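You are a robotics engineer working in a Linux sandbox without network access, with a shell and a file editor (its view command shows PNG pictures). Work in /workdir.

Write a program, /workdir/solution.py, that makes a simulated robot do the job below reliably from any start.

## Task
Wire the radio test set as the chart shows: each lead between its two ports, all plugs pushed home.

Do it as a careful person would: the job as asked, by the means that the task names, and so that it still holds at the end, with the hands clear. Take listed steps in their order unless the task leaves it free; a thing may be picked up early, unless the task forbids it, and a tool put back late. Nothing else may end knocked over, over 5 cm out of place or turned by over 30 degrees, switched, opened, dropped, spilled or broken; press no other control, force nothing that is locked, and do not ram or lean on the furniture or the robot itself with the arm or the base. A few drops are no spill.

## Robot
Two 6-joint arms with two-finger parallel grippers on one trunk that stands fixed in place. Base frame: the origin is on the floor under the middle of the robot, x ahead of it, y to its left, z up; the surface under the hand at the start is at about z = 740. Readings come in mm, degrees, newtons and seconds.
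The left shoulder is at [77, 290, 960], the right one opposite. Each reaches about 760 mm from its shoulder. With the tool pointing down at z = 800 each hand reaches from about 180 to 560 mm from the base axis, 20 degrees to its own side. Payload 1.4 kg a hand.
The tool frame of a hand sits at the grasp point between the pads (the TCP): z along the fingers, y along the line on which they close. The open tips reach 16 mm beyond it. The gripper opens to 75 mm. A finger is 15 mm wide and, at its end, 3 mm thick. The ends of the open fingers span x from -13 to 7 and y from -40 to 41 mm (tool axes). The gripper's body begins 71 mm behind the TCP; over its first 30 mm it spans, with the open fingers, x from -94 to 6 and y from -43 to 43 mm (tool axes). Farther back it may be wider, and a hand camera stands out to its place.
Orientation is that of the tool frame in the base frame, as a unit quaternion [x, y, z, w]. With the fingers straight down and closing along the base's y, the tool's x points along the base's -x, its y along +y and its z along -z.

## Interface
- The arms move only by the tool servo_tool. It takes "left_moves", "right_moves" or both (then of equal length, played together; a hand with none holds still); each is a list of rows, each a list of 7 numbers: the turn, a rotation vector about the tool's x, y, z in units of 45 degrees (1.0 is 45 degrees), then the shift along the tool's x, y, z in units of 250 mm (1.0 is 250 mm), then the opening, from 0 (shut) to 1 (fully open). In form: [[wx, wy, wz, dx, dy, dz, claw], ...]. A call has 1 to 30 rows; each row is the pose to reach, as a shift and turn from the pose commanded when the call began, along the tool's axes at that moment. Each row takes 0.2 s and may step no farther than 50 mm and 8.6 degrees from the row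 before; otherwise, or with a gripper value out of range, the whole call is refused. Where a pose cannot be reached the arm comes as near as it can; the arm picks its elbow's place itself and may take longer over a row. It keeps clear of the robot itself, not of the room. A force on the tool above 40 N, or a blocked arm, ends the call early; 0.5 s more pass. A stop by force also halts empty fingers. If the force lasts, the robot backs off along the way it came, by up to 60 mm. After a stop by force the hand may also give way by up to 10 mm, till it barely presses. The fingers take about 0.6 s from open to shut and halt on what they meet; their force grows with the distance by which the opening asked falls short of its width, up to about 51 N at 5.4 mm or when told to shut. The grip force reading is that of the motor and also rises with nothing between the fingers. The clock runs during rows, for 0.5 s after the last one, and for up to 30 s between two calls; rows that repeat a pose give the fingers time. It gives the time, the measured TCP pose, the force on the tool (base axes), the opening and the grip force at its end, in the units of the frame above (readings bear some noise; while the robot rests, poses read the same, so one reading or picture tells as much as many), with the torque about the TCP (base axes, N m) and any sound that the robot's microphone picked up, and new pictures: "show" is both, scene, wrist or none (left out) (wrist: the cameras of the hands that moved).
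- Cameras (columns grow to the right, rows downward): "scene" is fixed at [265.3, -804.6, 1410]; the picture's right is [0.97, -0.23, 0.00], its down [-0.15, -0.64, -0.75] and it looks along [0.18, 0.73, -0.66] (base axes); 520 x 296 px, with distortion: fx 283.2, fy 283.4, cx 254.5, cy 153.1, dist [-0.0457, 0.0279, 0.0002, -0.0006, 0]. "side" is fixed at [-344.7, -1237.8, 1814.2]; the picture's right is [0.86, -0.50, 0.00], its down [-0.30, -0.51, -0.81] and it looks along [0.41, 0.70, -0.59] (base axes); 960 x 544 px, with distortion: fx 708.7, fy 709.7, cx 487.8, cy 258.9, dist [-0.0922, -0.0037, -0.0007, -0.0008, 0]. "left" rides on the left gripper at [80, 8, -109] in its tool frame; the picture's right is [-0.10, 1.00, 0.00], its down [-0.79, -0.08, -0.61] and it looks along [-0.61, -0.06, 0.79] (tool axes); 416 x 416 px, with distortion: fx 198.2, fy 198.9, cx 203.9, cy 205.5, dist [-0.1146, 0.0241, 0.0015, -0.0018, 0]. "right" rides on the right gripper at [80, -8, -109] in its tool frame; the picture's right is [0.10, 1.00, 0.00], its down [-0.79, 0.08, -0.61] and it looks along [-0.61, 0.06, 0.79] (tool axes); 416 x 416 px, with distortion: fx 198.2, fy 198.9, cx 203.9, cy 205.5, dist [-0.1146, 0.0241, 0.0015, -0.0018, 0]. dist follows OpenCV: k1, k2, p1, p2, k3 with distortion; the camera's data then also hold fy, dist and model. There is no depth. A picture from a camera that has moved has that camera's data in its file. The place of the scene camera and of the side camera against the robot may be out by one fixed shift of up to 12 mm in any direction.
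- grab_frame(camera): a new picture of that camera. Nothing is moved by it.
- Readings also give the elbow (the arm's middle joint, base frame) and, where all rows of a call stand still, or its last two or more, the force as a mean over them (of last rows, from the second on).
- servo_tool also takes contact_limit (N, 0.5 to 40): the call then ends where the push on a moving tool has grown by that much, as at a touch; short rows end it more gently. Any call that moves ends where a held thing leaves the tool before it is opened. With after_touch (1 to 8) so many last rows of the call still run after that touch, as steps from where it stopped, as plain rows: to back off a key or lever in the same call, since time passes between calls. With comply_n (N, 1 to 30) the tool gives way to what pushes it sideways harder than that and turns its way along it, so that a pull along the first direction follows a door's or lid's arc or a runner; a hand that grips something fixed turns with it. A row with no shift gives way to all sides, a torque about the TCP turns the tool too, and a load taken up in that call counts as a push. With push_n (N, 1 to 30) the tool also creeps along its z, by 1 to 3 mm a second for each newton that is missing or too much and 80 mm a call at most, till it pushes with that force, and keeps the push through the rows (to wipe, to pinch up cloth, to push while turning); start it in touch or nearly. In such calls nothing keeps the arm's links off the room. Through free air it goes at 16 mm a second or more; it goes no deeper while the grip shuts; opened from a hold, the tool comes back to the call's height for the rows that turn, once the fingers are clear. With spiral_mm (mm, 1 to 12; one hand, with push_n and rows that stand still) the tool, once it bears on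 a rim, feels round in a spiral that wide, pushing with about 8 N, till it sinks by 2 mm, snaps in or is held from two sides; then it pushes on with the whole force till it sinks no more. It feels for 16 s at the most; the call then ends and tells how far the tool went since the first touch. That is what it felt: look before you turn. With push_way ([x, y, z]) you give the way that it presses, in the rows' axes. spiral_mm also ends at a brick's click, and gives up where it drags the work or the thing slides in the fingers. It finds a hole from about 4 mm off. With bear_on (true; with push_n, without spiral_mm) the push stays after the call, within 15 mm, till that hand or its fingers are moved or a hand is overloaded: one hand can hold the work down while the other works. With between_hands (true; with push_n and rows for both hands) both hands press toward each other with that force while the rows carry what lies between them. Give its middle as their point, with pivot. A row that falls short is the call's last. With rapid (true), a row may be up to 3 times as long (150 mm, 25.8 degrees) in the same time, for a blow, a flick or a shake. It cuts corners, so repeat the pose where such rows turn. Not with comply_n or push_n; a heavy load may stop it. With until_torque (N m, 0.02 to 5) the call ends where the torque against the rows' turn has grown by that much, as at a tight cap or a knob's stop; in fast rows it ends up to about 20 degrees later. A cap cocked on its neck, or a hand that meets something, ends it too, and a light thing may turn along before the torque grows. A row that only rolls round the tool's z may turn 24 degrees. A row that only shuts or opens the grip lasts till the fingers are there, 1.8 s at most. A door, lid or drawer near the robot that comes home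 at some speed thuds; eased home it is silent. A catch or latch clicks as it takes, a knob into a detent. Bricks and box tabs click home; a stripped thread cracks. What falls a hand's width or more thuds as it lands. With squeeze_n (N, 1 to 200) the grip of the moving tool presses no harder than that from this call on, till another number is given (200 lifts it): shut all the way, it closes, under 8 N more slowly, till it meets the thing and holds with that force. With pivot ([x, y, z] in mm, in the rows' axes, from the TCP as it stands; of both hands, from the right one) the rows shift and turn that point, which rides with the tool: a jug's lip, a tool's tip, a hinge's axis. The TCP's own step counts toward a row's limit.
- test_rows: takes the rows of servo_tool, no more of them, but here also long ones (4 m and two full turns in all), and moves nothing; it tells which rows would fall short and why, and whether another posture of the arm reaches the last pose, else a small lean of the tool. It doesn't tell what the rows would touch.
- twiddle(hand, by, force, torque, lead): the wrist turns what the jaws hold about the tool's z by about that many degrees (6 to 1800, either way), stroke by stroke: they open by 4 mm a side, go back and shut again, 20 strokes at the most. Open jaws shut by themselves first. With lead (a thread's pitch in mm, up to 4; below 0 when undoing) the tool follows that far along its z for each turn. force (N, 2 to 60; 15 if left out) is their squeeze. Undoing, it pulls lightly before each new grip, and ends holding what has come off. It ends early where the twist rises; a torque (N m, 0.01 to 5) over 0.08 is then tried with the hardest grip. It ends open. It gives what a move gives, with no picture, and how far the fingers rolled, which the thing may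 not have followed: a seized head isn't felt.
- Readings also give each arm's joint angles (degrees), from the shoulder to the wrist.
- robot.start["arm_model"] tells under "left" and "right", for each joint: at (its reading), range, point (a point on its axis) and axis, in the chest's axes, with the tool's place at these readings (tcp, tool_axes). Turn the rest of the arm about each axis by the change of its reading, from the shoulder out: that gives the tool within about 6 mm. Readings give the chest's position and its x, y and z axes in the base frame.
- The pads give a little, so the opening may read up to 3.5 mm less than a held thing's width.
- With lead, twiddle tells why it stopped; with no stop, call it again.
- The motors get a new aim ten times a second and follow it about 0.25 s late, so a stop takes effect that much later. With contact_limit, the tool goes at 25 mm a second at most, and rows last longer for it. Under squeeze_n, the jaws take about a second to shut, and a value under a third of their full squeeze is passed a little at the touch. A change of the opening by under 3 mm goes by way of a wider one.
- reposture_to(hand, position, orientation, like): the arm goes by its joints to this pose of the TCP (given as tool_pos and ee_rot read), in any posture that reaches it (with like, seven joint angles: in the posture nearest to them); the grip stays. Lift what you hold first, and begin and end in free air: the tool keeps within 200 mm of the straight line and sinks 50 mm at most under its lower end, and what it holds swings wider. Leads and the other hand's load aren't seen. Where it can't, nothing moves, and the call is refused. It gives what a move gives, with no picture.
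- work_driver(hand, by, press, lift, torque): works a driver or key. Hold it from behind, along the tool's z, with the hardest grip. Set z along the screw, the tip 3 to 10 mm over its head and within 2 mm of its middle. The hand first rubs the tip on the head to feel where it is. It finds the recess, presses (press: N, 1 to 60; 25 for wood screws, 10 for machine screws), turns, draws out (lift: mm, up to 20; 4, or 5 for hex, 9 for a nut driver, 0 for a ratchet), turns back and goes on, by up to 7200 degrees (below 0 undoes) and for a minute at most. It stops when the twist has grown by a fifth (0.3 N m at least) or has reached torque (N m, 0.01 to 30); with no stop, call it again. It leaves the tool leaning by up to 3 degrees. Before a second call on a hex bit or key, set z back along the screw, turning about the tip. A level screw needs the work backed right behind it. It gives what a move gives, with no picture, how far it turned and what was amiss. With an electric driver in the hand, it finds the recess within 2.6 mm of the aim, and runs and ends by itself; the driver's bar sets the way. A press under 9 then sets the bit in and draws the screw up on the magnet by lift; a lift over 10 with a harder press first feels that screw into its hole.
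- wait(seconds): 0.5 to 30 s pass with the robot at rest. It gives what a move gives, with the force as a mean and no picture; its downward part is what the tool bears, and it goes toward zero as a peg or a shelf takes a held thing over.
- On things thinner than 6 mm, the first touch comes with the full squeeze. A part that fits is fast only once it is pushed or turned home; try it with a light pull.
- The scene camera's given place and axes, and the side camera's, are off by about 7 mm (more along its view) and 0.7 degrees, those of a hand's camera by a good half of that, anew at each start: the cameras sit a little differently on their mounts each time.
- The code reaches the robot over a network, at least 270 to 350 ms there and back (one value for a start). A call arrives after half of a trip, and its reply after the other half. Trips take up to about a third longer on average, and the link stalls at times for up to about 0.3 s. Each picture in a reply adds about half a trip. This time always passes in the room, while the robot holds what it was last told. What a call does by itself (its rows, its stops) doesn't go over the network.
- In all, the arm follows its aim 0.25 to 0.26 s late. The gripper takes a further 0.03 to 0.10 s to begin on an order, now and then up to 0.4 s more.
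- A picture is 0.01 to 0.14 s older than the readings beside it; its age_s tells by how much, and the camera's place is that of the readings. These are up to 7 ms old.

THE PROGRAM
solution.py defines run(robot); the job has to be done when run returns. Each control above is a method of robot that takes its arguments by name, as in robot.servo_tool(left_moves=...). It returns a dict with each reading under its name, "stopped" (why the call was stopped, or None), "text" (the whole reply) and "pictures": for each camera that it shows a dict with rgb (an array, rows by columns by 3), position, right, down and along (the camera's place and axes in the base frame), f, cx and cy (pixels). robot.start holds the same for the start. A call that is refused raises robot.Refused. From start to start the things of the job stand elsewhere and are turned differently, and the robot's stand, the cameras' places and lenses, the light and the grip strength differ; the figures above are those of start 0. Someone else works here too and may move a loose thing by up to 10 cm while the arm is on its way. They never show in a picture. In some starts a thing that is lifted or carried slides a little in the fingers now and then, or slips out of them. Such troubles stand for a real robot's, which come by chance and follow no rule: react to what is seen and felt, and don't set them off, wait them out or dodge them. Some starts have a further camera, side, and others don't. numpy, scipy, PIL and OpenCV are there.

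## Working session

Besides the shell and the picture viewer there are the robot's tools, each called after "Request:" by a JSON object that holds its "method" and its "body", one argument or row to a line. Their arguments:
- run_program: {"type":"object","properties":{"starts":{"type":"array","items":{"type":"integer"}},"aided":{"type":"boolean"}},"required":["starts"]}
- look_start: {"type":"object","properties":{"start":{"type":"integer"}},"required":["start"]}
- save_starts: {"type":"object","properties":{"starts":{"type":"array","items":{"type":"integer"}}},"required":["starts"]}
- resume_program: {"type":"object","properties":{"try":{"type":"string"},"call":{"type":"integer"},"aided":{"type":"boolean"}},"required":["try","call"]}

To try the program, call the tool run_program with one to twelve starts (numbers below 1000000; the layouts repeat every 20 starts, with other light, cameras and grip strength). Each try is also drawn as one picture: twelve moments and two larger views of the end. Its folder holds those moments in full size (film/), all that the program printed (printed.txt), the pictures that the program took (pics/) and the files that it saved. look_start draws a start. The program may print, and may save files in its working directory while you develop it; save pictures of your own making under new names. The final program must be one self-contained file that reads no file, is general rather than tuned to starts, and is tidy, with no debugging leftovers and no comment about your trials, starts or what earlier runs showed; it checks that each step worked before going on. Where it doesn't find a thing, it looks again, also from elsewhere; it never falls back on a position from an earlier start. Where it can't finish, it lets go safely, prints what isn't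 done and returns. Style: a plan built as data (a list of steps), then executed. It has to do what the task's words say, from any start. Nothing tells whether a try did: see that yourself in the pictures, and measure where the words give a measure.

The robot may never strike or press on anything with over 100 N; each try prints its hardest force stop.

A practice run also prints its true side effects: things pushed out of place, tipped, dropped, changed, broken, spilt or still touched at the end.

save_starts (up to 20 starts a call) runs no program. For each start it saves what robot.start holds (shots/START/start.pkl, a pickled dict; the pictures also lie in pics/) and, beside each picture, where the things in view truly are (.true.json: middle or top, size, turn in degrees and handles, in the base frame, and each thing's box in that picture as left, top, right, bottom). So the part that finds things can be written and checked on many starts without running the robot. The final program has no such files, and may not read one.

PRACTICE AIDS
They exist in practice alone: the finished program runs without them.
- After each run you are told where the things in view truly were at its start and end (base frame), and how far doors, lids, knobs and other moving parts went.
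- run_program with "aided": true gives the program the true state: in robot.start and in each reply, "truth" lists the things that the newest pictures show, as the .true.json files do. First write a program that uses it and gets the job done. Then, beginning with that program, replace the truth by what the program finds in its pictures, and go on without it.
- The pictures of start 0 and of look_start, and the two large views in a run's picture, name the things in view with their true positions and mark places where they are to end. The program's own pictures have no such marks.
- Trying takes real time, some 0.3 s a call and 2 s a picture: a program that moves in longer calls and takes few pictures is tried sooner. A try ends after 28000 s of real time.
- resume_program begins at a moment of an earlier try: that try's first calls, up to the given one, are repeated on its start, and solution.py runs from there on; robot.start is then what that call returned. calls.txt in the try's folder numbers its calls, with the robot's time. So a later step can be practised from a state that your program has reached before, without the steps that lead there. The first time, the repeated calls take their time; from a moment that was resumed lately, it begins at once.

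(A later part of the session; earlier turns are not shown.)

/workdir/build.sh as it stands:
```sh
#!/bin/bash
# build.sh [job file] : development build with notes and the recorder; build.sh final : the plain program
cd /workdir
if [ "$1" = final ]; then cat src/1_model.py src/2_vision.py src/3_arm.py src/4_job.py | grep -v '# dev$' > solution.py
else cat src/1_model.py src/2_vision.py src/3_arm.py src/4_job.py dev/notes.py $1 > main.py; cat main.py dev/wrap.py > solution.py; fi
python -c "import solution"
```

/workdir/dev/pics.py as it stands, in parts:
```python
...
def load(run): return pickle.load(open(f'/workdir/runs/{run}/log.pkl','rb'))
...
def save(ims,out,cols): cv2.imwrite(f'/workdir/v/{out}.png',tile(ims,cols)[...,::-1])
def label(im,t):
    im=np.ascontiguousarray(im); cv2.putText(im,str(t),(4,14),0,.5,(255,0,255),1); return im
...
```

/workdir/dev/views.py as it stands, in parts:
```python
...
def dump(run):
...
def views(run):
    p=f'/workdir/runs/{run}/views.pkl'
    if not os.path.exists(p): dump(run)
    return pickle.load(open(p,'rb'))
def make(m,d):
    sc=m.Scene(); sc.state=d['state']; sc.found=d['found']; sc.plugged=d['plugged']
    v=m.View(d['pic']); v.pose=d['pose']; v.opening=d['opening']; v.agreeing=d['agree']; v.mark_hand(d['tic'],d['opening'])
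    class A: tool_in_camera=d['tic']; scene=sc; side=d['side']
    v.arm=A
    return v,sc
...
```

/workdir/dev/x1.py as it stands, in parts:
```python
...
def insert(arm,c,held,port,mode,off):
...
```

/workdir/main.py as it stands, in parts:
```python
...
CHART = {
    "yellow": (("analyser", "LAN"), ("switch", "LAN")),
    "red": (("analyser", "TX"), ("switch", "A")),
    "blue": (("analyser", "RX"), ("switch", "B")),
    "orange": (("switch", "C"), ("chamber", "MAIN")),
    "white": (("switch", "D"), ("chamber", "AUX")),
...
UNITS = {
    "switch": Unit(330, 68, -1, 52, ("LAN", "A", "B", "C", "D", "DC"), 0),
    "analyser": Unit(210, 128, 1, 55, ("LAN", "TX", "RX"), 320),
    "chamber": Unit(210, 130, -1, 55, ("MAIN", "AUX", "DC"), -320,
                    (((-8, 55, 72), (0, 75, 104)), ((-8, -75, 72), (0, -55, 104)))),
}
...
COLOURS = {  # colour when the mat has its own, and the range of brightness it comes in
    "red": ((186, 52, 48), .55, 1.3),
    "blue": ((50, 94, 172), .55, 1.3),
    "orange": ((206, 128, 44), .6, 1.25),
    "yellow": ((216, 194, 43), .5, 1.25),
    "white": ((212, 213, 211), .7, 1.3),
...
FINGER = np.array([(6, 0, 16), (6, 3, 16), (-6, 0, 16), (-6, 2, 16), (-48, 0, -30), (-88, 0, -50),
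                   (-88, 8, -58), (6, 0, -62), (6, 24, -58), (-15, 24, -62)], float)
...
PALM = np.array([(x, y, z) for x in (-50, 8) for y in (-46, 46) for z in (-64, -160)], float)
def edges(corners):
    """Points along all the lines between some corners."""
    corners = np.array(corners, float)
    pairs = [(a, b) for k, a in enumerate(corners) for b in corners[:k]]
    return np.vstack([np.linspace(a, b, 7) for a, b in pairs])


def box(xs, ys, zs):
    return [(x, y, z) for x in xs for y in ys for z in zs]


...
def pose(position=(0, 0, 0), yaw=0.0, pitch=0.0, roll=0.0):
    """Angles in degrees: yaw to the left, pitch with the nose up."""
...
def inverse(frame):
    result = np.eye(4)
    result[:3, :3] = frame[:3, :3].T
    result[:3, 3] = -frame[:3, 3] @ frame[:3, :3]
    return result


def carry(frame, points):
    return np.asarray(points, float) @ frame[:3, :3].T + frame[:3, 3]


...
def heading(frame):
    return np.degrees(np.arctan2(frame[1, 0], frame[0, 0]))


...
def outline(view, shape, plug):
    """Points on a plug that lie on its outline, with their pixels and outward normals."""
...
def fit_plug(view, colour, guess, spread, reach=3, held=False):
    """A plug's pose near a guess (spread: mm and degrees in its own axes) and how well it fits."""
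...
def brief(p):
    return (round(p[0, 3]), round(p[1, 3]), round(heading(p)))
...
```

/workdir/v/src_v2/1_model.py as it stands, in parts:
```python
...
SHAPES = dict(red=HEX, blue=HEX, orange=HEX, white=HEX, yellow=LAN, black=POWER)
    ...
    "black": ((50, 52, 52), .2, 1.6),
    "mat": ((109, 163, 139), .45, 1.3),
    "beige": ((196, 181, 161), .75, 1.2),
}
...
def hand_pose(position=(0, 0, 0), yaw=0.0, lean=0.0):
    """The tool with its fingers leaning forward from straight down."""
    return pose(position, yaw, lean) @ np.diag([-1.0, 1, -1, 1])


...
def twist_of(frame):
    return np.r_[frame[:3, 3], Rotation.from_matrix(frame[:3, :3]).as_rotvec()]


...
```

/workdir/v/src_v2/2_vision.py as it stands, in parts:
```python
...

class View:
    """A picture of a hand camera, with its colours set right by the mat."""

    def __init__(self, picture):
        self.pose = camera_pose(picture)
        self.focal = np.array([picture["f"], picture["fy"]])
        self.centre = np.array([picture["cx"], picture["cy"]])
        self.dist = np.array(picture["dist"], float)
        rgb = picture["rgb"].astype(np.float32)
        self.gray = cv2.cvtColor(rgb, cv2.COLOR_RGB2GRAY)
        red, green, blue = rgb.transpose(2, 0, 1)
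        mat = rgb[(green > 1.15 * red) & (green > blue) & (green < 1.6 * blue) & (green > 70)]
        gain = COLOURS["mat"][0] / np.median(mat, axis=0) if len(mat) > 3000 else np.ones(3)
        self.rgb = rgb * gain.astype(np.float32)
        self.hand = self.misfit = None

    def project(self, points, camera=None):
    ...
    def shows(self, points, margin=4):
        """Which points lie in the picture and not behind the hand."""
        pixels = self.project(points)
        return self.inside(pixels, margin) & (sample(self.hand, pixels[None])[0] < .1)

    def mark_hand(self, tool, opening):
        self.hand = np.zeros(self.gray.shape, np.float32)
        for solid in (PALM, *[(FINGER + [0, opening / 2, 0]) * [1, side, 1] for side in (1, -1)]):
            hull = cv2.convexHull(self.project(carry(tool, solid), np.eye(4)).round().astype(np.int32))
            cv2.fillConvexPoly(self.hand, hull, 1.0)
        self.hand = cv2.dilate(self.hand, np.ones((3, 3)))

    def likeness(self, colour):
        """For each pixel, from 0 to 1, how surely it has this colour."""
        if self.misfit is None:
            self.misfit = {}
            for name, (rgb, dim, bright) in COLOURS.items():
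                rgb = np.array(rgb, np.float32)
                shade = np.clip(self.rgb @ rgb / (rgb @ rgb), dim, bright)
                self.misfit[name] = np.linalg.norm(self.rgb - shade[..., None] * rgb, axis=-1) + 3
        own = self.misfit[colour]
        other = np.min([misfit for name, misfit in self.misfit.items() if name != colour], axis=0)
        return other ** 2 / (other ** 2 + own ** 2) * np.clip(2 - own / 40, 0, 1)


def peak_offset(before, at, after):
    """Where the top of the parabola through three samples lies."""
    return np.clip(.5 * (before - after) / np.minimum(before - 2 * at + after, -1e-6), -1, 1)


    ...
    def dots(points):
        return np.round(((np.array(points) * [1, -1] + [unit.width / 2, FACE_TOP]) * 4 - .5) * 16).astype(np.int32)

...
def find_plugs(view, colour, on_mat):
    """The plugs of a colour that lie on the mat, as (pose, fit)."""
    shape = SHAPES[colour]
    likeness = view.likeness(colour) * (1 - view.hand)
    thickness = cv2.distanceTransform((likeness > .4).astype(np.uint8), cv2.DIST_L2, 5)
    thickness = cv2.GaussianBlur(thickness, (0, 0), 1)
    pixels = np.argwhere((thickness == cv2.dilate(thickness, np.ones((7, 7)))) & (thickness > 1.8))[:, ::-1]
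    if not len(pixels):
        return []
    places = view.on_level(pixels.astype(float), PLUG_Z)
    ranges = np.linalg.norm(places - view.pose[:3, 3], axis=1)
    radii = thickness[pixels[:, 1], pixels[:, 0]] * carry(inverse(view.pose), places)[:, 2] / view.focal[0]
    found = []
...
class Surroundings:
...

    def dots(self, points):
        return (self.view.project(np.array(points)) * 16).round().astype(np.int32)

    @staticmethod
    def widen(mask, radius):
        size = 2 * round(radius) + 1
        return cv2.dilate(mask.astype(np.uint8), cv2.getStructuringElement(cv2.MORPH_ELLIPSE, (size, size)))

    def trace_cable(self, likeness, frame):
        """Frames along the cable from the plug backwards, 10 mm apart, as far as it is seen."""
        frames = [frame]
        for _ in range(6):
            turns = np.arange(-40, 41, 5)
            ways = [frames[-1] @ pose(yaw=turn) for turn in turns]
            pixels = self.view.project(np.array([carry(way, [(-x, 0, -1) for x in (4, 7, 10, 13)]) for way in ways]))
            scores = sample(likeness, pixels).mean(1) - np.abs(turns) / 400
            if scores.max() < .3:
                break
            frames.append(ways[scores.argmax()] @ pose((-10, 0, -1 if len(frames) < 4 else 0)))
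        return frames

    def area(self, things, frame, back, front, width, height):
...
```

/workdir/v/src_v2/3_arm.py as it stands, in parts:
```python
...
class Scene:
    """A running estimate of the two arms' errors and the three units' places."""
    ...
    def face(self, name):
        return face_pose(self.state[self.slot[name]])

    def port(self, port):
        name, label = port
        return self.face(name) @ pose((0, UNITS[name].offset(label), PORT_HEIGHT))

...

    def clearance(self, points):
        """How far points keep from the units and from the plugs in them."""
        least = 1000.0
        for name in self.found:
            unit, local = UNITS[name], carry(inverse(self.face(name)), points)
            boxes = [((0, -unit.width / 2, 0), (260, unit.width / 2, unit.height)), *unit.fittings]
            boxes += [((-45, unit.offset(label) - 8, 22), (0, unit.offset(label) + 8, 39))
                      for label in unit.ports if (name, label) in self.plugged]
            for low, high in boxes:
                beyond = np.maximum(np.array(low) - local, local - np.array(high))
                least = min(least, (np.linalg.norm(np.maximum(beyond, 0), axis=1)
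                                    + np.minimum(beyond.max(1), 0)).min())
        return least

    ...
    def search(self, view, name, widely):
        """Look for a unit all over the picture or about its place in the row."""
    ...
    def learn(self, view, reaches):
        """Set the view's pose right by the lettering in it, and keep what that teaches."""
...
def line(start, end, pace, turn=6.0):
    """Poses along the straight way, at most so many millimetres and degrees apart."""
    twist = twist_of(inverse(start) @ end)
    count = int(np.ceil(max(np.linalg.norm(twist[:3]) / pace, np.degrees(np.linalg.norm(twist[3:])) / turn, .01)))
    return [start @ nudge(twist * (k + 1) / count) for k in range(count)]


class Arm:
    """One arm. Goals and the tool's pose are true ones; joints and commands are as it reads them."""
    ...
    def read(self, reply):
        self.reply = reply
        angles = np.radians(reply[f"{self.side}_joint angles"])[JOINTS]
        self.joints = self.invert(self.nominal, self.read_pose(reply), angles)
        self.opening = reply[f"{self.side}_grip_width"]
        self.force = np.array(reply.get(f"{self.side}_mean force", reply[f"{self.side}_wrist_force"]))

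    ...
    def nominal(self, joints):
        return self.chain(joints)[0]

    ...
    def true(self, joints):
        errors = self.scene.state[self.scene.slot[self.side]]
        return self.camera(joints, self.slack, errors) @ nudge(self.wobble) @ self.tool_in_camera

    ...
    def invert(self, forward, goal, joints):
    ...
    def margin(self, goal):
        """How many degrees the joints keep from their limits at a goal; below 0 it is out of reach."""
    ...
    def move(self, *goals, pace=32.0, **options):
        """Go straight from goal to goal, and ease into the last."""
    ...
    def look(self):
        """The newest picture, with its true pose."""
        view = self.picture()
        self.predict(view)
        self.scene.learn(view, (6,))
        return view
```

View /workdir/v/a.png

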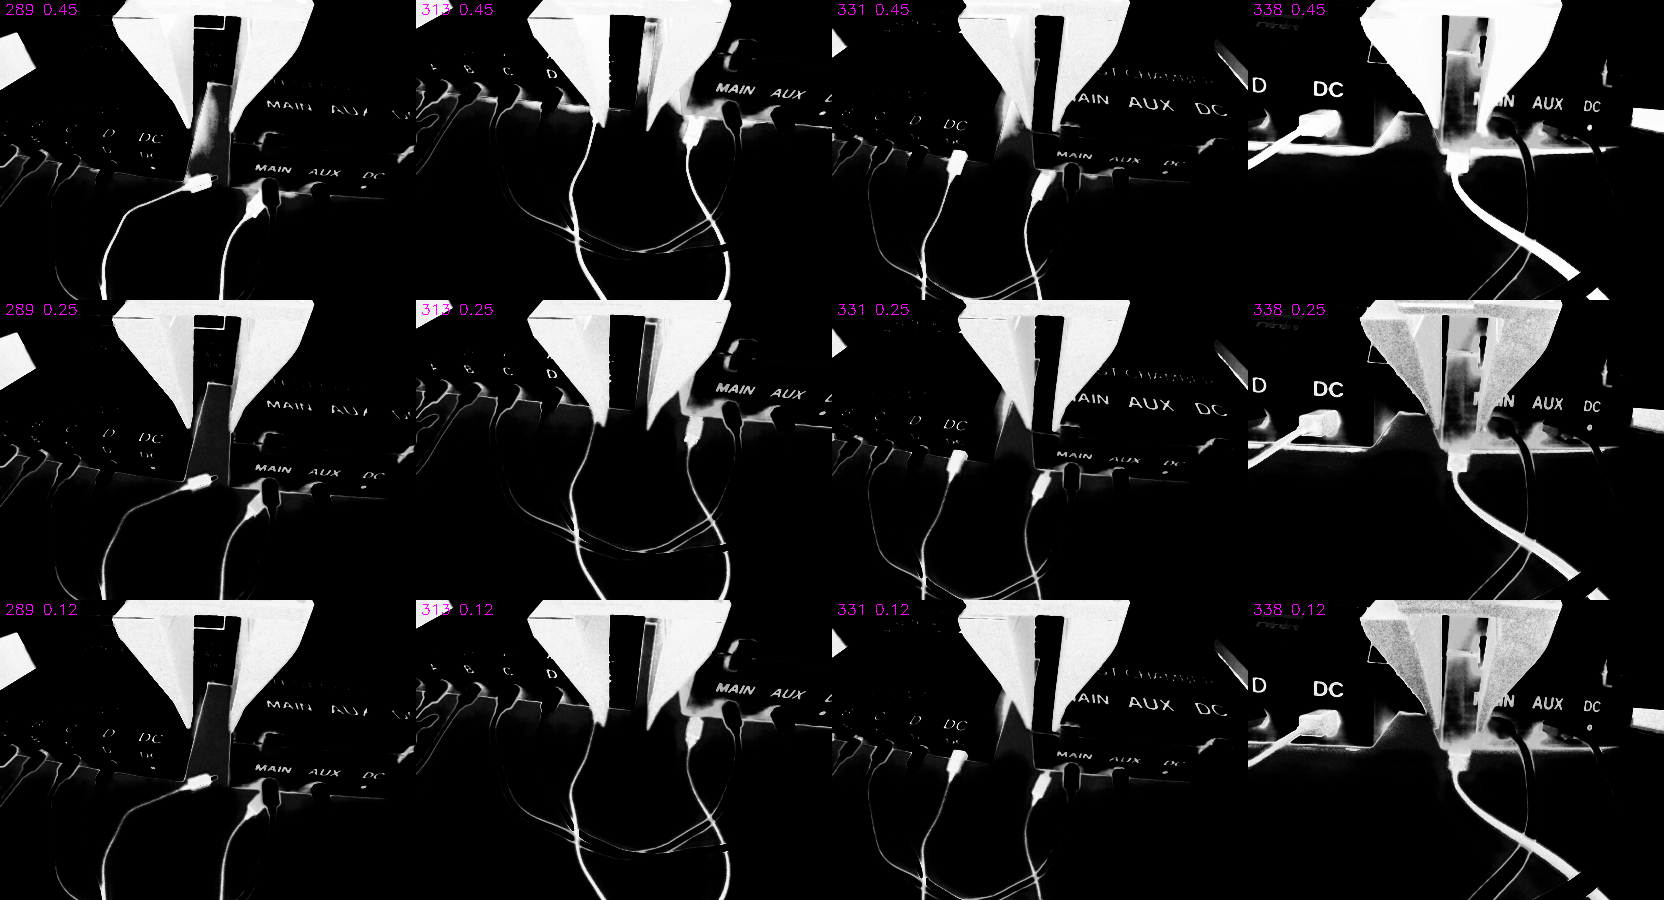

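```bash
cd /workdir && python - <<'EOF'
import re
p='src/2_vision.py'; s=open(p).read()
s=s.replace('''        self.hand = self.misfit = None
''','''        self.hand = self.units = self.misfit = None
''')
s=s.replace('''    def mark_hand(self, tool, opening):
        self.hand = np.zeros(self.gray.shape, np.float32)
        for solid in (PALM, *[(FINGER + [0, opening / 2, 0]) * [1, side, 1] for side in (1, -1)]):
            hull = cv2.convexHull(self.project(carry(tool, solid), np.eye(4)).round().astype(np.int32))
            cv2.fillConvexPoly(self.hand, hull, 1.0)
        self.hand = cv2.dilate(self.hand, np.ones((3, 3)))
''','''    def dots(self, points):
        return (self.project(np.array(points)) * 16).round().astype(np.int32)

    def silhouette(self, solids):
        """The pixels that some convex solids cover."""
        mask = np.zeros(self.gray.shape, np.float32)
        for solid in solids:
            solid = solid[carry(inverse(self.pose), solid)[:, 2] > 5]
            if len(solid):
                cv2.fillConvexPoly(mask, cv2.convexHull(self.dots(solid)), 1.0, shift=4)
        return mask

    def mark_hand(self, tool, opening):
        solids = PALM, *[(FINGER + [0, opening / 2, 0]) * [1, side, 1] for side in (1, -1)]
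        self.hand = widen(self.silhouette([carry(self.pose @ tool, solid) for solid in solids]), 1.5)

    def in_the_open(self, colour):
        """The likeness to a colour, where neither the hand nor a unit could be taken for it."""
        hidden = np.maximum(self.hand, self.units) if colour in ("black", "white") else self.hand
        return self.likeness(colour) * (1 - hidden)
''')
s=s.replace('''class View:
''','''def widen(mask, radius):
    size = 2 * round(radius) + 1
    return cv2.dilate(mask.astype(np.float32), cv2.getStructuringElement(cv2.MORPH_ELLIPSE, (size, size)))


class View:
''',1)
s=s.replace("likeness = view.likeness(colour) * (1 - view.hand)\n","likeness = view.in_the_open(colour)\n")
open(p,'w').write(s)
p='src/3_arm.py'; s=open(p).read()
s=s.replace('''    def clearance(self, points):
''','''    def mark_units(self, view):
        slices = [carry(self.face(name), edges(box((x, x + 50), (-unit.width / 2, unit.width / 2), (1, unit.height))))
                  for name, unit in UNITS.items() if name in self.found for x in (0, 50, 100)]
        view.units = view.silhouette(slices)

    def clearance(self, points):
''')
s=s.replace('''        self.scene.learn(view, (6,))
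        return view''','''        self.scene.learn(view, (6,))
        self.scene.mark_units(view)
        return view''')
open(p,'w').write(s)
p='dev/views.py'; s=open(p).read()
s=s.replace("    v.arm=A\n","    v.arm=A; sc.mark_units(v)\n"); open(p,'w').write(s)
EOF
./build.sh; cat > dev/evalv.py <<'EOF'
import sys; sys.path.insert(0,'/workdir/dev')
from views import *; from pics import *
import collections
m=__import__('replay').load('/workdir/main.py')
def evaluate(runs,step=1,show=False):
    T=collections.defaultdict(list); F=collections.defaultdict(list); H=collections.defaultdict(list); B=[]
    for run in runs:
        for d in [d for d in views(run) if d['kind'] in('look_down','take_stock')][::step]:
            v,sc=make(m,d)
            for c in m.CHART:
                found=m.find_plugs(v,c,sc.on_mat)
                seats=[v.project(m.carry(sc.port(p),(-15,0,0))) for p in m.CHART[c] if p in sc.plugged]
                found=[(p,f) for p,f in found if all(np.linalg.norm(v.project(p[:3,3])-s)>10 for s in seats)]
                if c=='black': B+=[(run[-2:],d['k'],m.brief(p),round(f,2)) for p,f in found]; continue
                tr=[t for t in d['truth'] if t['name']==c+' plug' and t['centre'][2]<752]
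                used=set()
                for t in tr:
                    near=[(np.linalg.norm(p[:2,3]-t['centre'][:2]),i) for i,(p,f) in enumerate(found)]
                    vis=v.shows(np.array(t['centre'])+np.array([[a,b,0] for a in(-18,18) for b in(-18,18)])).all() and np.linalg.norm(np.array(t['centre'])-v.pose[:3,3])<330
                    if near and min(near)[0]<22:
                        i=min(near)[1]; used.add(i); e=(m.heading(found[i][0])-t['yaw']-90+180)%360-180
                        if vis: T[c].append(found[i][1]); H[c].append(e)
                        if vis and show and (abs(e)>8 or found[i][1]<.5): print('poor',run,d['k'],c,round(e),round(found[i][1],2))
                    elif vis:
                        T[c].append(0)
                        if show: print('miss',run,d['k'],c,t['centre'])
                for i,(p,f) in enumerate(found):
                    if i not in used:
                        F[c].append(f)
                        if show and f>.5: print('false',run,d['k'],c,m.brief(p),round(f,2))
    for c in T: print(c,len(T[c]),'fit',np.percentile(T[c],[5,25,50]).round(2).tolist(),'head',np.percentile(np.abs(H[c]),[50,95,100]).round(1).tolist(),'false',len(F[c]),np.round(sorted(F[c])[-3:],2).tolist())
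    return B
def setdim(**k):
    for c,x in k.items(): m.COLOURS[c]=(m.COLOURS[c][0],x,m.COLOURS[c][2])
EOF
cat > /tmp/t1.py <<'EOF'
exec(open('/workdir/dev/evalv.py').read())
R=['013_start0','013_start2']
setdim(mat=.3,beige=.4)
B=evaluate(R,2); print([b for b in B if b[3]<.7])
EOF
cat > /tmp/t2.py <<'EOF'
exec(open('/workdir/dev/evalv.py').read())
R=['013_start0','013_start2']
setdim(mat=.3,beige=.4,red=.3,blue=.35,orange=.35,yellow=.35,white=.55)
B=evaluate(R,2,True); print([b for b in B if b[3]<.7])
EOF
python /tmp/t1.py > /tmp/o1 & python /tmp/t2.py > /tmp/o2; wait; cat /tmp/o1 /tmp/o2
```

```text
yellow 15 fit [0.5, 0.63, 0.67] head [0.9, 1.7, 1.8] false 1 [0.3700000047683716]
red 14 fit [0.65, 0.69, 0.79] head [0.6, 7.3, 8.0] false 0 []
blue 18 fit [0.58, 0.8, 0.84] head [0.5, 2.2, 2.6] false 0 []
white 25 fit [0.73, 0.84, 0.9] head [0.6, 3.2, 4.3] false 4 [0.4300000071525574, 0.5099999904632568, 0.6299999952316284]
orange 12 fit [0.6, 0.7, 0.72] head [0.4, 1.2, 1.9] false 0 []
[('t0', 5, (492, -235, 127), 0.64), ('t0', 11, (450, -306, -28), 0.53), ('t0', 11, (491, -230, 154), 0.47), ('t0', 70, (492, -226, -21), 0.67), ('t0', 85, (451, -305, -28), 0.57), ('t0', 252, (450, -303, -37), 0.45), ('t0', 252, (476, -213, -46), 0.5), ('t0', 275, (450, -300, -46), 0.36), ('t0', 275, (471, -216, -70), 0.59), ('t0', 297, (401, -211, -8), 0.59), ('t0', 297, (452, -266, -18), 0.62), ('t0', 313, (452, -267, -18), 0.63), ('t0', 329, (316, -699, 0), 0.48), ('t0', 331, (451, -266, -18), 0.54), ('t2', 5, (397, -334, 27), 0.59), ('t2', 11, (387, -339, 26), 0.68), ('t2', 240, (425, -415, 28), 0.68), ('t2', 275, (425, -416, 27), 0.68), ('t2', 294, (425, -415, 27), 0.64), ('t2', 313, (400, -334, -46), 0.63), ('t2', 332, (398, -387, -31), 0.52), ('t2', 332, (449, -404, -1), 0.64), ('t2',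 349, (399, -386, -34), 0.58), ('t2', 367, (396, -384, -34), 0.58), ('t2', 367, (447, -404, -1), 0.46), ('t2', 380, (399, -384, -42), 0.57), ('t2', 380, (449, -405, -2), 0.65), ('t2', 398, (455, -318, -10), 0.61)]
false 013_start0 329 white (386, -869, -42) 0.52
false 013_start0 329 white (389, -800, 152) 0.65
poor 013_start2 54 red -9 0.62
poor 013_start2 142 yellow -1 0.37
yellow 15 fit [0.49, 0.62, 0.67] head [0.9, 1.6, 1.7] false 1 [0.3799999952316284]
red 14 fit [0.63, 0.69, 0.78] head [0.7, 7.4, 8.9] false 0 []
blue 18 fit [0.55, 0.78, 0.81] head [0.5, 1.8, 2.4] false 0 []
white 25 fit [0.7, 0.81, 0.85] head [0.6, 3.1, 4.5] false 10 [0.47999998927116394, 0.5199999809265137, 0.6499999761581421]
orange 12 fit [0.57, 0.67, 0.7] head [0.3, 1.1, 1.6] false 0 []
[('t0', 5, (492, -235, 127), 0.64), ('t0', 11, (450, -306, -28), 0.53), ('t0', 11, (491, -230, 154), 0.47), ('t0', 70, (492, -226, -21), 0.67), ('t0', 85, (451, -305, -28), 0.57), ('t0', 252, (450, -303, -38), 0.44), ('t0', 252, (476, -213, -46), 0.5), ('t0', 275, (471, -216, -70), 0.59), ('t0', 297, (401, -211, -8), 0.59), ('t0', 297, (452, -266, -18), 0.62), ('t0', 313, (452, -267, -18), 0.63), ('t0', 329, (315, -699, 0), 0.49), ('t0', 331, (451, -266, -18), 0.54), ('t2', 5, (397, -334, 27), 0.59), ('t2', 11, (387, -339, 26), 0.68), ('t2', 240, (425, -415, 28), 0.68), ('t2', 275, (425, -416, 27), 0.68), ('t2', 294, (425, -415, 27), 0.64), ('t2', 313, (400, -334, -46), 0.63), ('t2', 332, (398, -387, -31), 0.53), ('t2', 332, (449, -404, -1), 0.64), ('t2', 349, (400, -386, 146), 0.46), ('t2', 367, (396, -384, -34), 0.58), ('t2', 367, (447, -404, -1), 0.46), ('t2', 380, (399, -384, -42), 0.57), ('t2', 380, (449, -405, -2), 0.65), ('t2', 398, (455, -318, -10), 0.61)]
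```

```bash
cd /workdir && python - <<'EOF'
p='src/2_vision.py'; s=open(p).read()
old=s[s.index("    def likeness(self, colour):"):s.index("def peak_offset")]
new='''    def compare(self, colour, dim, bright):
        """How light each pixel would be for this colour, and by how much it differs from it."""
        rgb = np.array(COLOURS[colour][0], np.float32)
        shade = np.clip(self.rgb @ rgb / (rgb @ rgb), dim, bright)
        return shade, np.linalg.norm(self.rgb - shade[..., None] * rgb, axis=-1)

    def sort_colours(self, light=None):
        """Compare the pixels with all colours, allowing for the shadows that the mat shows."""
        if light is None:
            shade, misfit = self.compare("mat", .2, 1)
            plain = (misfit < 2 + 14 * shade).astype(np.float32)
            light = (cv2.GaussianBlur(shade * plain, (0, 0), 5) + .02) / (cv2.GaussianBlur(plain, (0, 0), 5) + .02)
        self.misfit = {name: self.compare(name, dim * light, bright)[1] + 3 for name, (_, dim, bright) in COLOURS.items()}

    def likeness(self, colour):
        """For each pixel, from 0 to 1, how surely it has this colour."""
        if self.misfit is None:
            self.sort_colours()
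        own = self.misfit[colour]
        other = np.min([misfit for name, misfit in self.misfit.items() if name != colour], axis=0)
        return other ** 2 / (other ** 2 + own ** 2) * np.clip(2 - own / 40, 0, 1)


'''
s=s.replace(old,new); open(p,'w').write(s)
EOF
./build.sh; cat > /tmp/t1.py <<'EOF'
exec(open('/workdir/dev/evalv.py').read())
R=['013_start0','013_start2']
setdim(mat=.58,beige=.6)
B=evaluate(R,2,True); print(len(B),[b for b in B if b[3]<.7])
EOF
cat > /tmp/t2.py <<'EOF'
exec(open('/workdir/dev/evalv.py').read())
R=['013_start0','013_start2']
setdim(mat=.7,beige=.6)
B=evaluate(R,2,True); print(len(B),[b for b in B if b[3]<.7])
EOF
python /tmp/t1.py > /tmp/o1 & python /tmp/t2.py > /tmp/o2; wait; cat /tmp/o1 /tmp/o2
```

```text
false 013_start0 329 white (384, -797, -30) 0.59
poor 013_start2 142 yellow -1 0.37
yellow 15 fit [0.49, 0.62, 0.66] head [0.9, 1.6, 1.8] false 1 [0.3799999952316284]
red 14 fit [0.63, 0.69, 0.78] head [0.6, 6.5, 6.5] false 0 []
blue 18 fit [0.55, 0.78, 0.82] head [0.5, 2.3, 2.6] false 0 []
white 25 fit [0.71, 0.81, 0.84] head [0.6, 3.1, 3.4] false 6 [0.4300000071525574, 0.46000000834465027, 0.5899999737739563]
orange 12 fit [0.57, 0.67, 0.7] head [0.3, 1.0, 1.4] false 0 []
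40 [('t0', 5, (491, -234, 135), 0.67), ('t0', 11, (449, -306, -28), 0.63), ('t0', 11, (491, -229, -26), 0.56), ('t0', 85, (451, -305, -28), 0.66), ('t0', 232, (450, -304, -27), 0.42), ('t0', 252, (448, -301, -41), 0.47), ('t0', 252, (476, -213, -46), 0.58), ('t0', 275, (450, -300, -46), 0.35), ('t0', 275, (471, -216, -70), 0.69), ('t0', 297, (452, -266, -18), 0.65), ('t0', 313, (452, -267, -18), 0.65), ('t0', 317, (667, -670, 164), 0.35), ('t0', 329, (410, -878, -90), 0.35), ('t0', 331, (451, -266, -18), 0.57), ('t2', 142, (575, 458, -178), 0.36), ('t2', 380, (399, -384, -42), 0.59)]
false 013_start0 329 white (384, -797, -30) 0.59
poor 013_start2 142 yellow -1 0.37
yellow 15 fit [0.48, 0.62, 0.66] head [0.9, 1.6, 1.8] false 1 [0.3799999952316284]
red 14 fit [0.63, 0.69, 0.78] head [0.6, 6.6, 7.4] false 0 []
blue 18 fit [0.55, 0.76, 0.81] head [0.5, 2.2, 2.6] false 0 []
white 25 fit [0.71, 0.81, 0.84] head [0.6, 3.1, 3.4] false 6 [0.4300000071525574, 0.46000000834465027, 0.5899999737739563]
orange 12 fit [0.57, 0.67, 0.7] head [0.3, 1.1, 1.7] false 0 []
41 [('t0', 5, (491, -235, 135), 0.68), ('t0', 11, (449, -306, -27), 0.67), ('t0', 11, (491, -229, -26), 0.56), ('t0', 232, (450, -305, -27), 0.45), ('t0', 232, (492, -229, -27), 0.6), ('t0', 252, (448, -301, -41), 0.54), ('t0', 252, (476, -213, -46), 0.65), ('t0', 275, (450, -300, -46), 0.42), ('t0', 297, (452, -266, -19), 0.69), ('t0', 313, (452, -267, -18), 0.68), ('t0', 317, (608, -675, 1), 0.35), ('t0', 317, (666, -670, 163), 0.36), ('t0', 331, (451, -266, -18), 0.68), ('t2', 142, (576, 458, -178), 0.36), ('t2', 275, (386, -340, 26), 0.64), ('t2', 294, (386, -340, 27), 0.63), ('t2', 313, (450, -406, -13), 0.65), ('t2', 380, (399, -384, -42), 0.66)]
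```

```bash
cd /workdir && sed -i 's/"mat": ((109, 163, 139), .45, 1.3)/"mat": ((109, 163, 139), .65, 1.3)/; s/"beige": ((196, 181, 161), .75, 1.2)/"beige": ((196, 181, 161), .6, 1.2)/' src/1_model.py && ./build.sh && cat > dev/evalh.py <<'EOF'
import sys; sys.path.insert(0,'/workdir/dev')
from views import *; from pics import *
m=__import__('replay').load('/workdir/main.py')
def cases(runs):
    for run in runs:
        for d in views(run):
            if d['kind']=='plug_in':
                v,sc=make(m,d); tool=v.pose@d['tic']
                tr=[t for t in d['truth'] if t['name']==d['colour']+' plug' and np.linalg.norm(np.array(t['centre'])-tool[:3,3])<40]
                yield d,v,tool,(tr[0] if tr else None)
pitch=lambda p: np.degrees(np.arcsin(p[2,0]))
EOF
cat > /tmp/t.py <<'EOF'
exec(open('/workdir/dev/evalh.py').read())
ims=[]; last=None
for d,v,tool,t in cases(['013_start0','013_start2']):
    v.sort_colours(.4); g=tool@d['held']
    fits=[m.fit_plug(v,d['colour'],g@m.pose(pitch=a),(1.5,.7,1.5,3,4,1),3,True) for a in (0,12,24)]
    p,f=max(fits,key=lambda e:e[1])
    key=(d['colour'],d['port'])
    if t and (key!=last or d['k'] in(180,186,204,210,216)): print(d['k'],d['colour'][:3],'fit',np.round([x[1] for x in fits],2).tolist(),'pitch err prior %.0f fit %.0f'%(pitch(g)-t['tilt']+90,pitch(p)-t['tilt']+90),'z err prior %.1f fit %.1f'%(m.carry(g,(4,0,0))[2]-t['centre'][2],m.carry(p,(4,0,0))[2]-t['centre'][2]))
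    if key!=last or d['k'] in(180,186,204,210,216):
        c=v.project(g[:3,3]).round().astype(int); S=5; R=20
        im=cv2.resize(np.clip(v.rgb*1.3,0,255).astype(np.uint8)[c[1]-R:c[1]+R,c[0]-R:c[0]+R],None,fx=S,fy=S,interpolation=cv2.INTER_CUBIC)
        for q in m.outline(v,m.SHAPES[d['colour']],p)[1]:
            q=((q-c+R+.5)*S).astype(int)
            if (q>=0).all() and (q<2*R*S).all(): cv2.circle(im,tuple(map(int,q)),1,(0,255,0),-1)
        ims.append(label(im[::-1,::-1],f"{d['k']} {f:.2f}"))
    last=key
save(ims,'a',7)
EOF
python /tmp/t.py
```

```text
19 red fit [0.4000000059604645, 0.36000001430511475, 0.15000000596046448] pitch err prior -0 fit -0 z err prior -0.4 fit -0.1
30 red fit [0.5, 0.25999999046325684, 0.1899999976158142] pitch err prior 2 fit -5 z err prior 0.1 fit -1.4
41 yel fit [0.3100000023841858, 0.27000001072883606, 0.14000000059604645] pitch err prior 0 fit -0 z err prior -0.9 fit -0.7
61 yel fit [0.4099999964237213, 0.30000001192092896, 0.25] pitch err prior -1 fit 0 z err prior -0.4 fit -0.1
76 ora fit [0.5099999904632568, 0.2800000011920929, 0.25] pitch err prior 1 fit -5 z err prior 1.8 fit -0.9
91 ora fit [0.550000011920929, 0.47999998927116394, 0.2199999988079071] pitch err prior 2 fit 0 z err prior 1.3 fit -0.6
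115 blu fit [0.18000000715255737, 0.07999999821186066, 0.12999999523162842] pitch err prior 1 fit -0 z err prior 1.6 fit 0.1
176 blu fit [0.4099999964237213, 0.2199999988079071, 0.17000000178813934] pitch err prior -0 fit -0 z err prior 1.3 fit 0.2
180 blu fit [0.550000011920929, 0.5799999833106995, 0.5699999928474426] pitch err prior -14 fit -1 z err prior -3.3 fit -0.9
186 blu fit [0.23000000417232513, 0.5400000214576721, 0.5699999928474426] pitch err prior -22 fit -1 z err prior -4.6 fit -0.5
269 whi fit [0.20999999344348907, 0.27000001072883606, 0.25] pitch err prior 0 fit 16 z err prior 0.2 fit 2.7
280 whi fit [0.1599999964237213, 0.12999999523162842, 0.05000000074505806] pitch err prior 2 fit 5 z err prior -3.1 fit -4.3
21 yel fit [0.4000000059604645, 0.33000001311302185, 0.28999999165534973] pitch err prior 0 fit 0 z err prior 1.8 fit 0.5
105 red fit [0.46000000834465027, 0.30000001192092896, 0.20000000298023224] pitch err prior 1 fit -6 z err prior -1.2 fit -2.0
133 red fit [0.5099999904632568, 0.33000001311302185, 0.25999999046325684] pitch err prior 3 fit -2 z err prior -0.1 fit -0.9
160 blu fit [0.5099999904632568, 0.4699999988079071, 0.23000000417232513] pitch err prior -0 fit -1 z err prior -0.1 fit -0.5
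186 blu fit [0.5, 0.47999998927116394, 0.25999999046325684] pitch err prior 2 fit 0 z err prior 2.7 fit 0.6
199 ora fit [0.6100000143051147, 0.3100000023841858, 0.3199999928474426] pitch err prior -0 fit -1 z err prior 3.1 fit 0.5
204 ora fit [0.6399999856948853, 0.6700000166893005, 0.3199999928474426] pitch err prior -4 fit -2 z err prior 1.4 fit -0.3
210 ora fit [0.5299999713897705, 0.5199999809265137, 0.49000000953674316] pitch err prior -15 fit -4 z err prior -1.8 fit -0.9
216 ora fit [0.3400000035762787, 0.6000000238418579, 0.6100000143051147] pitch err prior -24 fit -0 z err prior -4.0 fit -1.2
307 ora fit [0.49000000953674316, 0.3100000023841858, 0.33000001311302185] pitch err prior 1 fit -0 z err prior 2.0 fit -0.3
318 whi fit [0.4000000059604645, 0.3799999952316284, 0.1599999964237213] pitch err prior -0 fit 0 z err prior 0.9 fit 0.1
373 whi fit [0.1599999964237213, 0.25999999046325684, 0.27000001072883606] pitch err prior 0 fit 25 z err prior 0.9 fit 3.5
```

View /workdir/v/a.png

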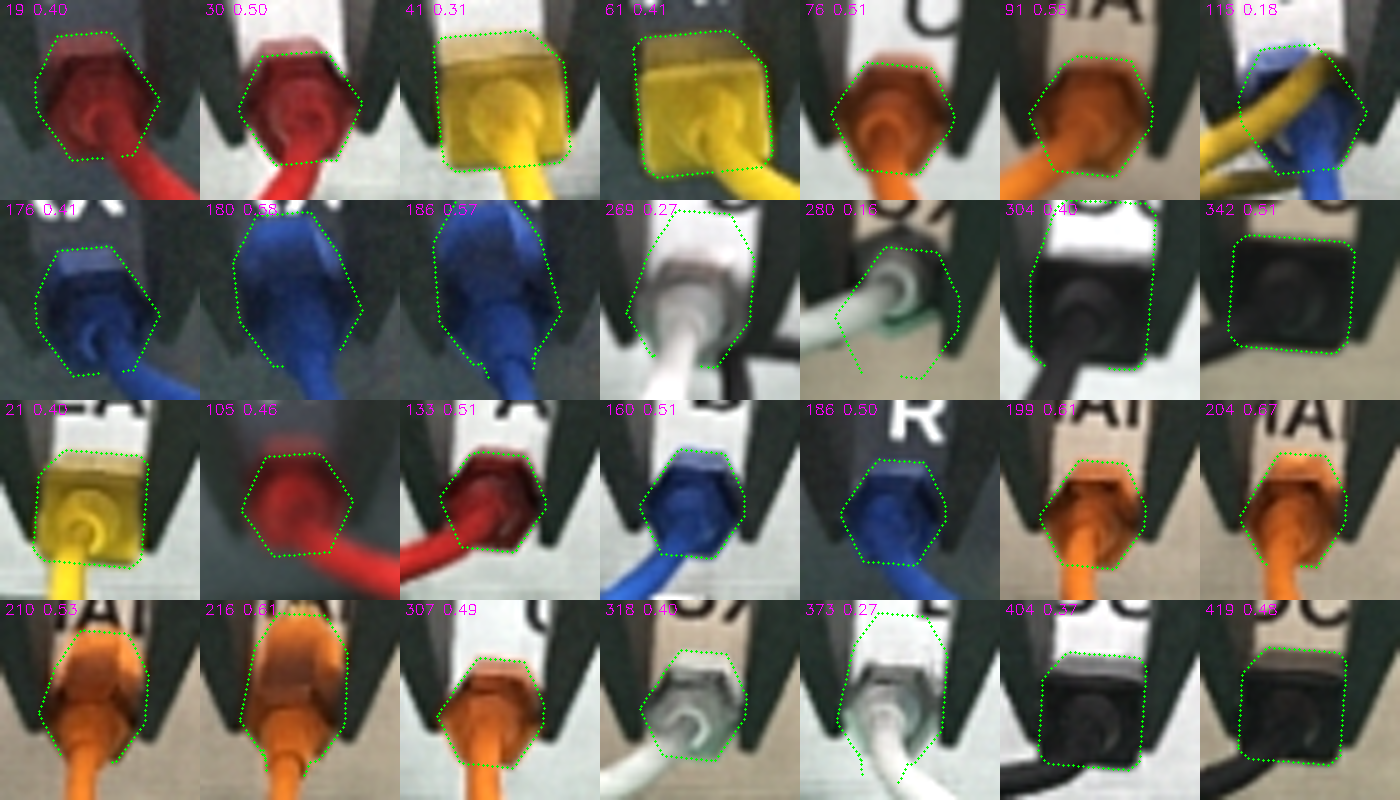

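```bash
cd /workdir && cat > dev/y1.py <<'EOF'

def run(robot):
    import pickle
    sc = Scene(); arm = Arm(robot, "right", sc); left = Arm(robot, "left", sc)
    left.move(hand_pose((310, 470, 960), 0, 10))
    out = []
    def test(goals):
        poses = [arm.nominal(arm.command)]; q = arm.joints
        for g in goals:
            for p in line(arm.true(q), g, 80, 20): q = arm.invert(arm.true, p, q)
            poses.append(arm.nominal(q))
        rows = [twist_of(inverse(poses[0]) @ each) for each in poses[1:]]
        rows = [[*map(float, np.r_[row[3:] / np.radians(45), row[:3] / 250]), .3] for row in rows]
        return robot.test_rows(right_moves=rows)
    arm.move(hand_pose((400, -300, 830), 0, 20))
    first = True
    for lean in (48, 18):
      for y in (-500, -300, -100, 100):
        for yaw in (-80, -45, 0, 45, 80):
            xs = list(range(440, 199, -20)); goals = [hand_pose((x, y, 757), yaw, lean) for x in xs]
            ms = [round(arm.margin(g)) for g in goals]
            goals = [g for g, k in zip(goals, ms) if k > 0]
            if not goals: continue
            r = test(goals)
            out.append((lean, y, yaw, [(x, k) for x, k in zip(xs, ms) if k > 0], r))
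    pickle.dump(out, open("out.pkl", "wb"))
EOF
./build.sh dev/y1.py
```

```text
(no output)
```

Request:
{"method": "run_program", "body": {
  "starts": [0],
  "aided": true
}}

```text
start 0: the program ran to its end; ended at 27 s after 37 calls; force stops 0; side effects: none; picture: runs/014_start0/film.png
truly, at the start (base frame, mm): yellow lead middle [325.0, 143.0, 743.0]; yellow plug middle [438.0, 184.0, 747.0], turned -91.0 degrees; yellow plug middle [436.0, 98.0, 747.0], turned -91.0 degrees; red lead middle [289.0, 27.0, 743.0]; red plug middle [402.0, 60.0, 747.0], turned -96.0 degrees; red plug middle [394.0, -26.0, 747.0], turned -96.0 degrees; blue lead middle [265.0, 261.0, 743.0]; blue plug middle [381.0, 282.0, 747.0], turned -101.0 degrees; blue plug middle [364.0, 197.0, 747.0], turned -101.0 degrees; orange lead middle [299.0, -471.0, 743.0]; orange plug middle [369.0, -376.0, 747.0], turned -58.0 degrees; orange plug middle [415.0, -450.0, 747.0], turned -58.0 degrees; white lead middle [312.0, -217.0, 743.0]; white plug middle [417.0, -164.0, 747.0], turned -85.0 degrees; white plug middle [425.0, -250.0, 747.0], turned -85.0 degrees; black lead middle [374.0, -224.0, 744.0]
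truly, at the end (base frame, mm): yellow lead middle [325.0, 143.0, 743.0]; yellow plug middle [438.0, 184.0, 747.0], turned -91.0 degrees; yellow plug middle [436.0, 98.0, 747.0], turned -91.0 degrees; red lead middle [289.0, 27.0, 743.0]; red plug middle [402.0, 60.0, 747.0], turned -96.0 degrees; red plug middle [394.0, -26.0, 747.0], turned -96.0 degrees; blue lead middle [265.0, 261.0, 743.0]; blue plug middle [381.0, 282.0, 747.0], turned -101.0 degrees; blue plug middle [364.0, 197.0, 747.0], turned -101.0 degrees; orange lead middle [299.0, -471.0, 743.0]; orange plug middle [369.0, -376.0, 747.0], turned -58.0 degrees; orange plug middle [415.0, -450.0, 747.0], turned -58.0 degrees; white lead middle [312.0, -217.0, 743.0]; white plug middle [417.0, -164.0, 747.0], turned -85.0 degrees; white plug middle [425.0, -250.0, 747.0], turned -85.0 degrees; black lead middle [374.0, -224.0, 744.0]
calls 37 pics 0 real 35 in calls 28
```

```bash
cd /workdir && python - <<'EOF'
import pickle,re
out=pickle.load(open('runs/014_start0/out.pkl','rb'))
print({k:v for k,v in out[0][4].items()}); print(out[7][4]['text'])
for lean,y,yaw,xs,r in out:
    t=r['text']; m=re.search(r'rows? (\d+)',t)
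    k=int(m.group(1)) if m and 'short' in t else None
    print(lean,y,yaw,'ok x',xs[0][0],xs[-1][0],'first bad',xs[min(k,len(xs))-1] if k else None, set(re.findall(r'row \d+: ([^;]*)',t)))
EOF
```

```text
{'stopped': None, 'text': 'every row is in reach', 'every row is in reach': '', 'truth': [{'name': 'yellow lead', 'centre': [325.0, 143.0, 743.0], 'corners': [[408.0, 98.0, 747.0], [409.0, 184.0, 747.0], [291.0, 192.0, 742.0], [271.0, 111.0, 742.0]], 'top_z': 747.0}, {'name': 'yellow plug', 'centre': [438.0, 184.0, 747.0], 'size': [16.0, 14.0, 41.0], 'yaw': -91.0, 'tilt': 90, 'foot_top_z': [740.0, 754.0]}, {'name': 'yellow plug', 'centre': [436.0, 98.0, 747.0], 'size': [16.0, 14.0, 41.0], 'yaw': -91.0, 'tilt': 90, 'foot_top_z': [740.0, 754.0]}, {'name': 'red lead', 'centre': [289.0, 27.0, 743.0], 'corners': [[368.0, -24.0, 747.0], [376.0, 62.0, 747.0], [248.0, 70.0, 742.0], [231.0, 0.0, 742.0]], 'top_z': 747.0}, {'name': 'red plug', 'centre': [402.0, 60.0, 747.0], 'size': [16.0, 14.0, 38.0], 'yaw': -96.0, 'tilt': 90, 'foot_top_z': [740.0, 754.0]}, {'name': 'red plug', 'centre': [394.0, -26.0, 747.0], 'size': [16.0, 14.0, 38.0], 'yaw': -96.0, 'tilt': 90, 'foot_top_z': [740.0, 754.0]}, {'name': 'blue lead', 'centre': [265.0, 261.0, 743.0], 'corners': [[338.0, 202.0, 747.0], [355.0, 287.0, 747.0], [236.0, 312.0, 742.0], [208.0, 235.0, 742.0]], 'top_z': 747.0}, {'name': 'blue plug', 'centre': [381.0, 282.0, 747.0], 'size': [16.0, 14.0, 38.0], 'yaw': -101.0, 'tilt': 90, 'foot_top_z': [740.0, 754.0]}, {'name': 'blue plug', 'centre': [364.0, 197.0, 747.0], 'size': [16.0, 14.0, 38.0], 'yaw': -101.0, 'tilt': 90, 'foot_top_z': [740.0, 754.0]}, {'name': 'orange lead', 'centre': [299.0, -471.0, 743.0], 'corners': [[271.0, -527.0, 742.0], [393.0, -463.0, 747.0], [347.0, -390.0, 747.0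], [243.0, -448.0, 742.0]], 'top_z': 747.0}, {'name': 'orange plug', 'centre': [369.0, -376.0, 747.0], 'size': [16.0, 14.0, 38.0], 'yaw': -58.0, 'tilt': 90, 'foot_top_z': [740.0, 754.0]}, {'name': 'orange plug', 'centre': [415.0, -450.0, 747.0], 'size': [16.0, 14.0, 38.0], 'yaw': -58.0, 'tilt': 90, 'foot_top_z': [740.0, 754.0]}, {'name': 'white lead', 'centre': [312.0, -217.0, 743.0], 'corners': [[272.0, -263.0, 742.0], [399.0, -252.0, 747.0], [391.0, -167.0, 747.0], [261.0, -182.0, 742.0]], 'top_z': 747.0}, {'name': 'white plug', 'centre': [417.0, -164.0, 747.0], 'size': [16.0, 14.0, 38.0], 'yaw': -85.0, 'tilt': 90, 'foot_top_z': [740.0, 754.0]}, {'name': 'white plug', 'centre': [425.0, -250.0, 747.0], 'size': [16.0, 14.0, 38.0], 'yaw': -85.0, 'tilt': 90, 'foot_top_z': [740.0, 754.0]}, {'name': 'black lead', 'centre': [374.0, -224.0, 744.0], 'corners': [[433.0, -289.0, 747.0], [472.0, -213.0, 747.0], [332.0, -182.0, 742.0], [316.0, -255.0, 745.0]], 'top_z': 747.0}], 'pictures': {}}
right hand would fall short: row 11 (row 11: the arm would meet the robot's body; short by 24.0 mm and 0.0 degrees; no clear posture reaches the last pose from here; it does with the tool turned by [7.0, 7.0, 11.0] degrees about the base axes)
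48 -500 -80 ok x 440 200 first bad None set()
48 -500 -45 ok x 440 240 first bad (260, 7) {"the arm would meet the robot's body"}
48 -500 0 ok x 440 200 first bad None set()
48 -500 45 ok x 440 260 first bad None set()
48 -300 -80 ok x 440 260 first bad None set()
48 -300 -45 ok x 440 240 first bad (260, 5) {"the arm would meet the robot's body"}
48 -300 0 ok x 440 320 first bad None set()
48 -300 45 ok x 440 240 first bad (240, 2) {"the arm would meet the robot's body"}
48 -300 80 ok x 440 260 first bad None set()
48 -100 -45 ok x 440 260 first bad (260, 2) {"the arm would meet the robot's body"}
48 -100 0 ok x 440 200 first bad (300, 24) {"the arm would meet the robot's body"}
48 -100 45 ok x 440 240 first bad (240, 4) {"the arm would meet the robot's body"}
48 -100 80 ok x 440 200 first bad (220, 7) {"the arm would meet the robot's body"}
48 100 0 ok x 440 220 first bad (300, 28) {"the arm would meet the robot's body"}
48 100 45 ok x 440 240 first bad (240, 27) {"the arm would meet the robot's body"}
48 100 80 ok x 440 280 first bad None set()
18 -500 -80 ok x 440 200 first bad (200, 27) {"the arm would meet the robot's body"}
18 -500 -45 ok x 440 200 first bad (260, 35) {"the arm would meet the robot's body"}
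18 -500 0 ok x 440 200 first bad None set()
18 -500 45 ok x 440 200 first bad None set()
18 -500 80 ok x 440 360 first bad None set()
18 -300 -80 ok x 440 200 first bad (220, 14) {"the arm would meet the robot's body"}
18 -300 -45 ok x 440 200 first bad (260, 18) {"the arm would meet the robot's body"}
18 -300 0 ok x 440 200 first bad (280, 21) {"the arm would meet the robot's body"}
18 -300 45 ok x 440 200 first bad (240, 14) {"the arm would meet the robot's body"}
18 -300 80 ok x 440 200 first bad (220, 14) {"the arm would meet the robot's body"}
18 -100 -80 ok x 440 360 first bad None set()
18 -100 -45 ok x 440 200 first bad (260, 26) {"the arm would meet the robot's body"}
18 -100 0 ok x 440 200 first bad (280, 41) {"the arm would meet the robot's body"}
18 -100 45 ok x 440 200 first bad (240, 32) {"the arm would meet the robot's body"}
18 -100 80 ok x 440 200 first bad (220, 30) {"the arm would meet the robot's body"}
18 100 -45 ok x 400 220 first bad (260, 8) {"the arm would meet the robot's body"}
18 100 0 ok x 440 200 first bad (280, 36) {"the arm would meet the robot's body"}
18 100 45 ok x 440 200 first bad (240, 32) {"the arm would meet the robot's body"}
18 100 80 ok x 440 200 first bad (220, 30) {"the arm would meet the robot's body"}
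```

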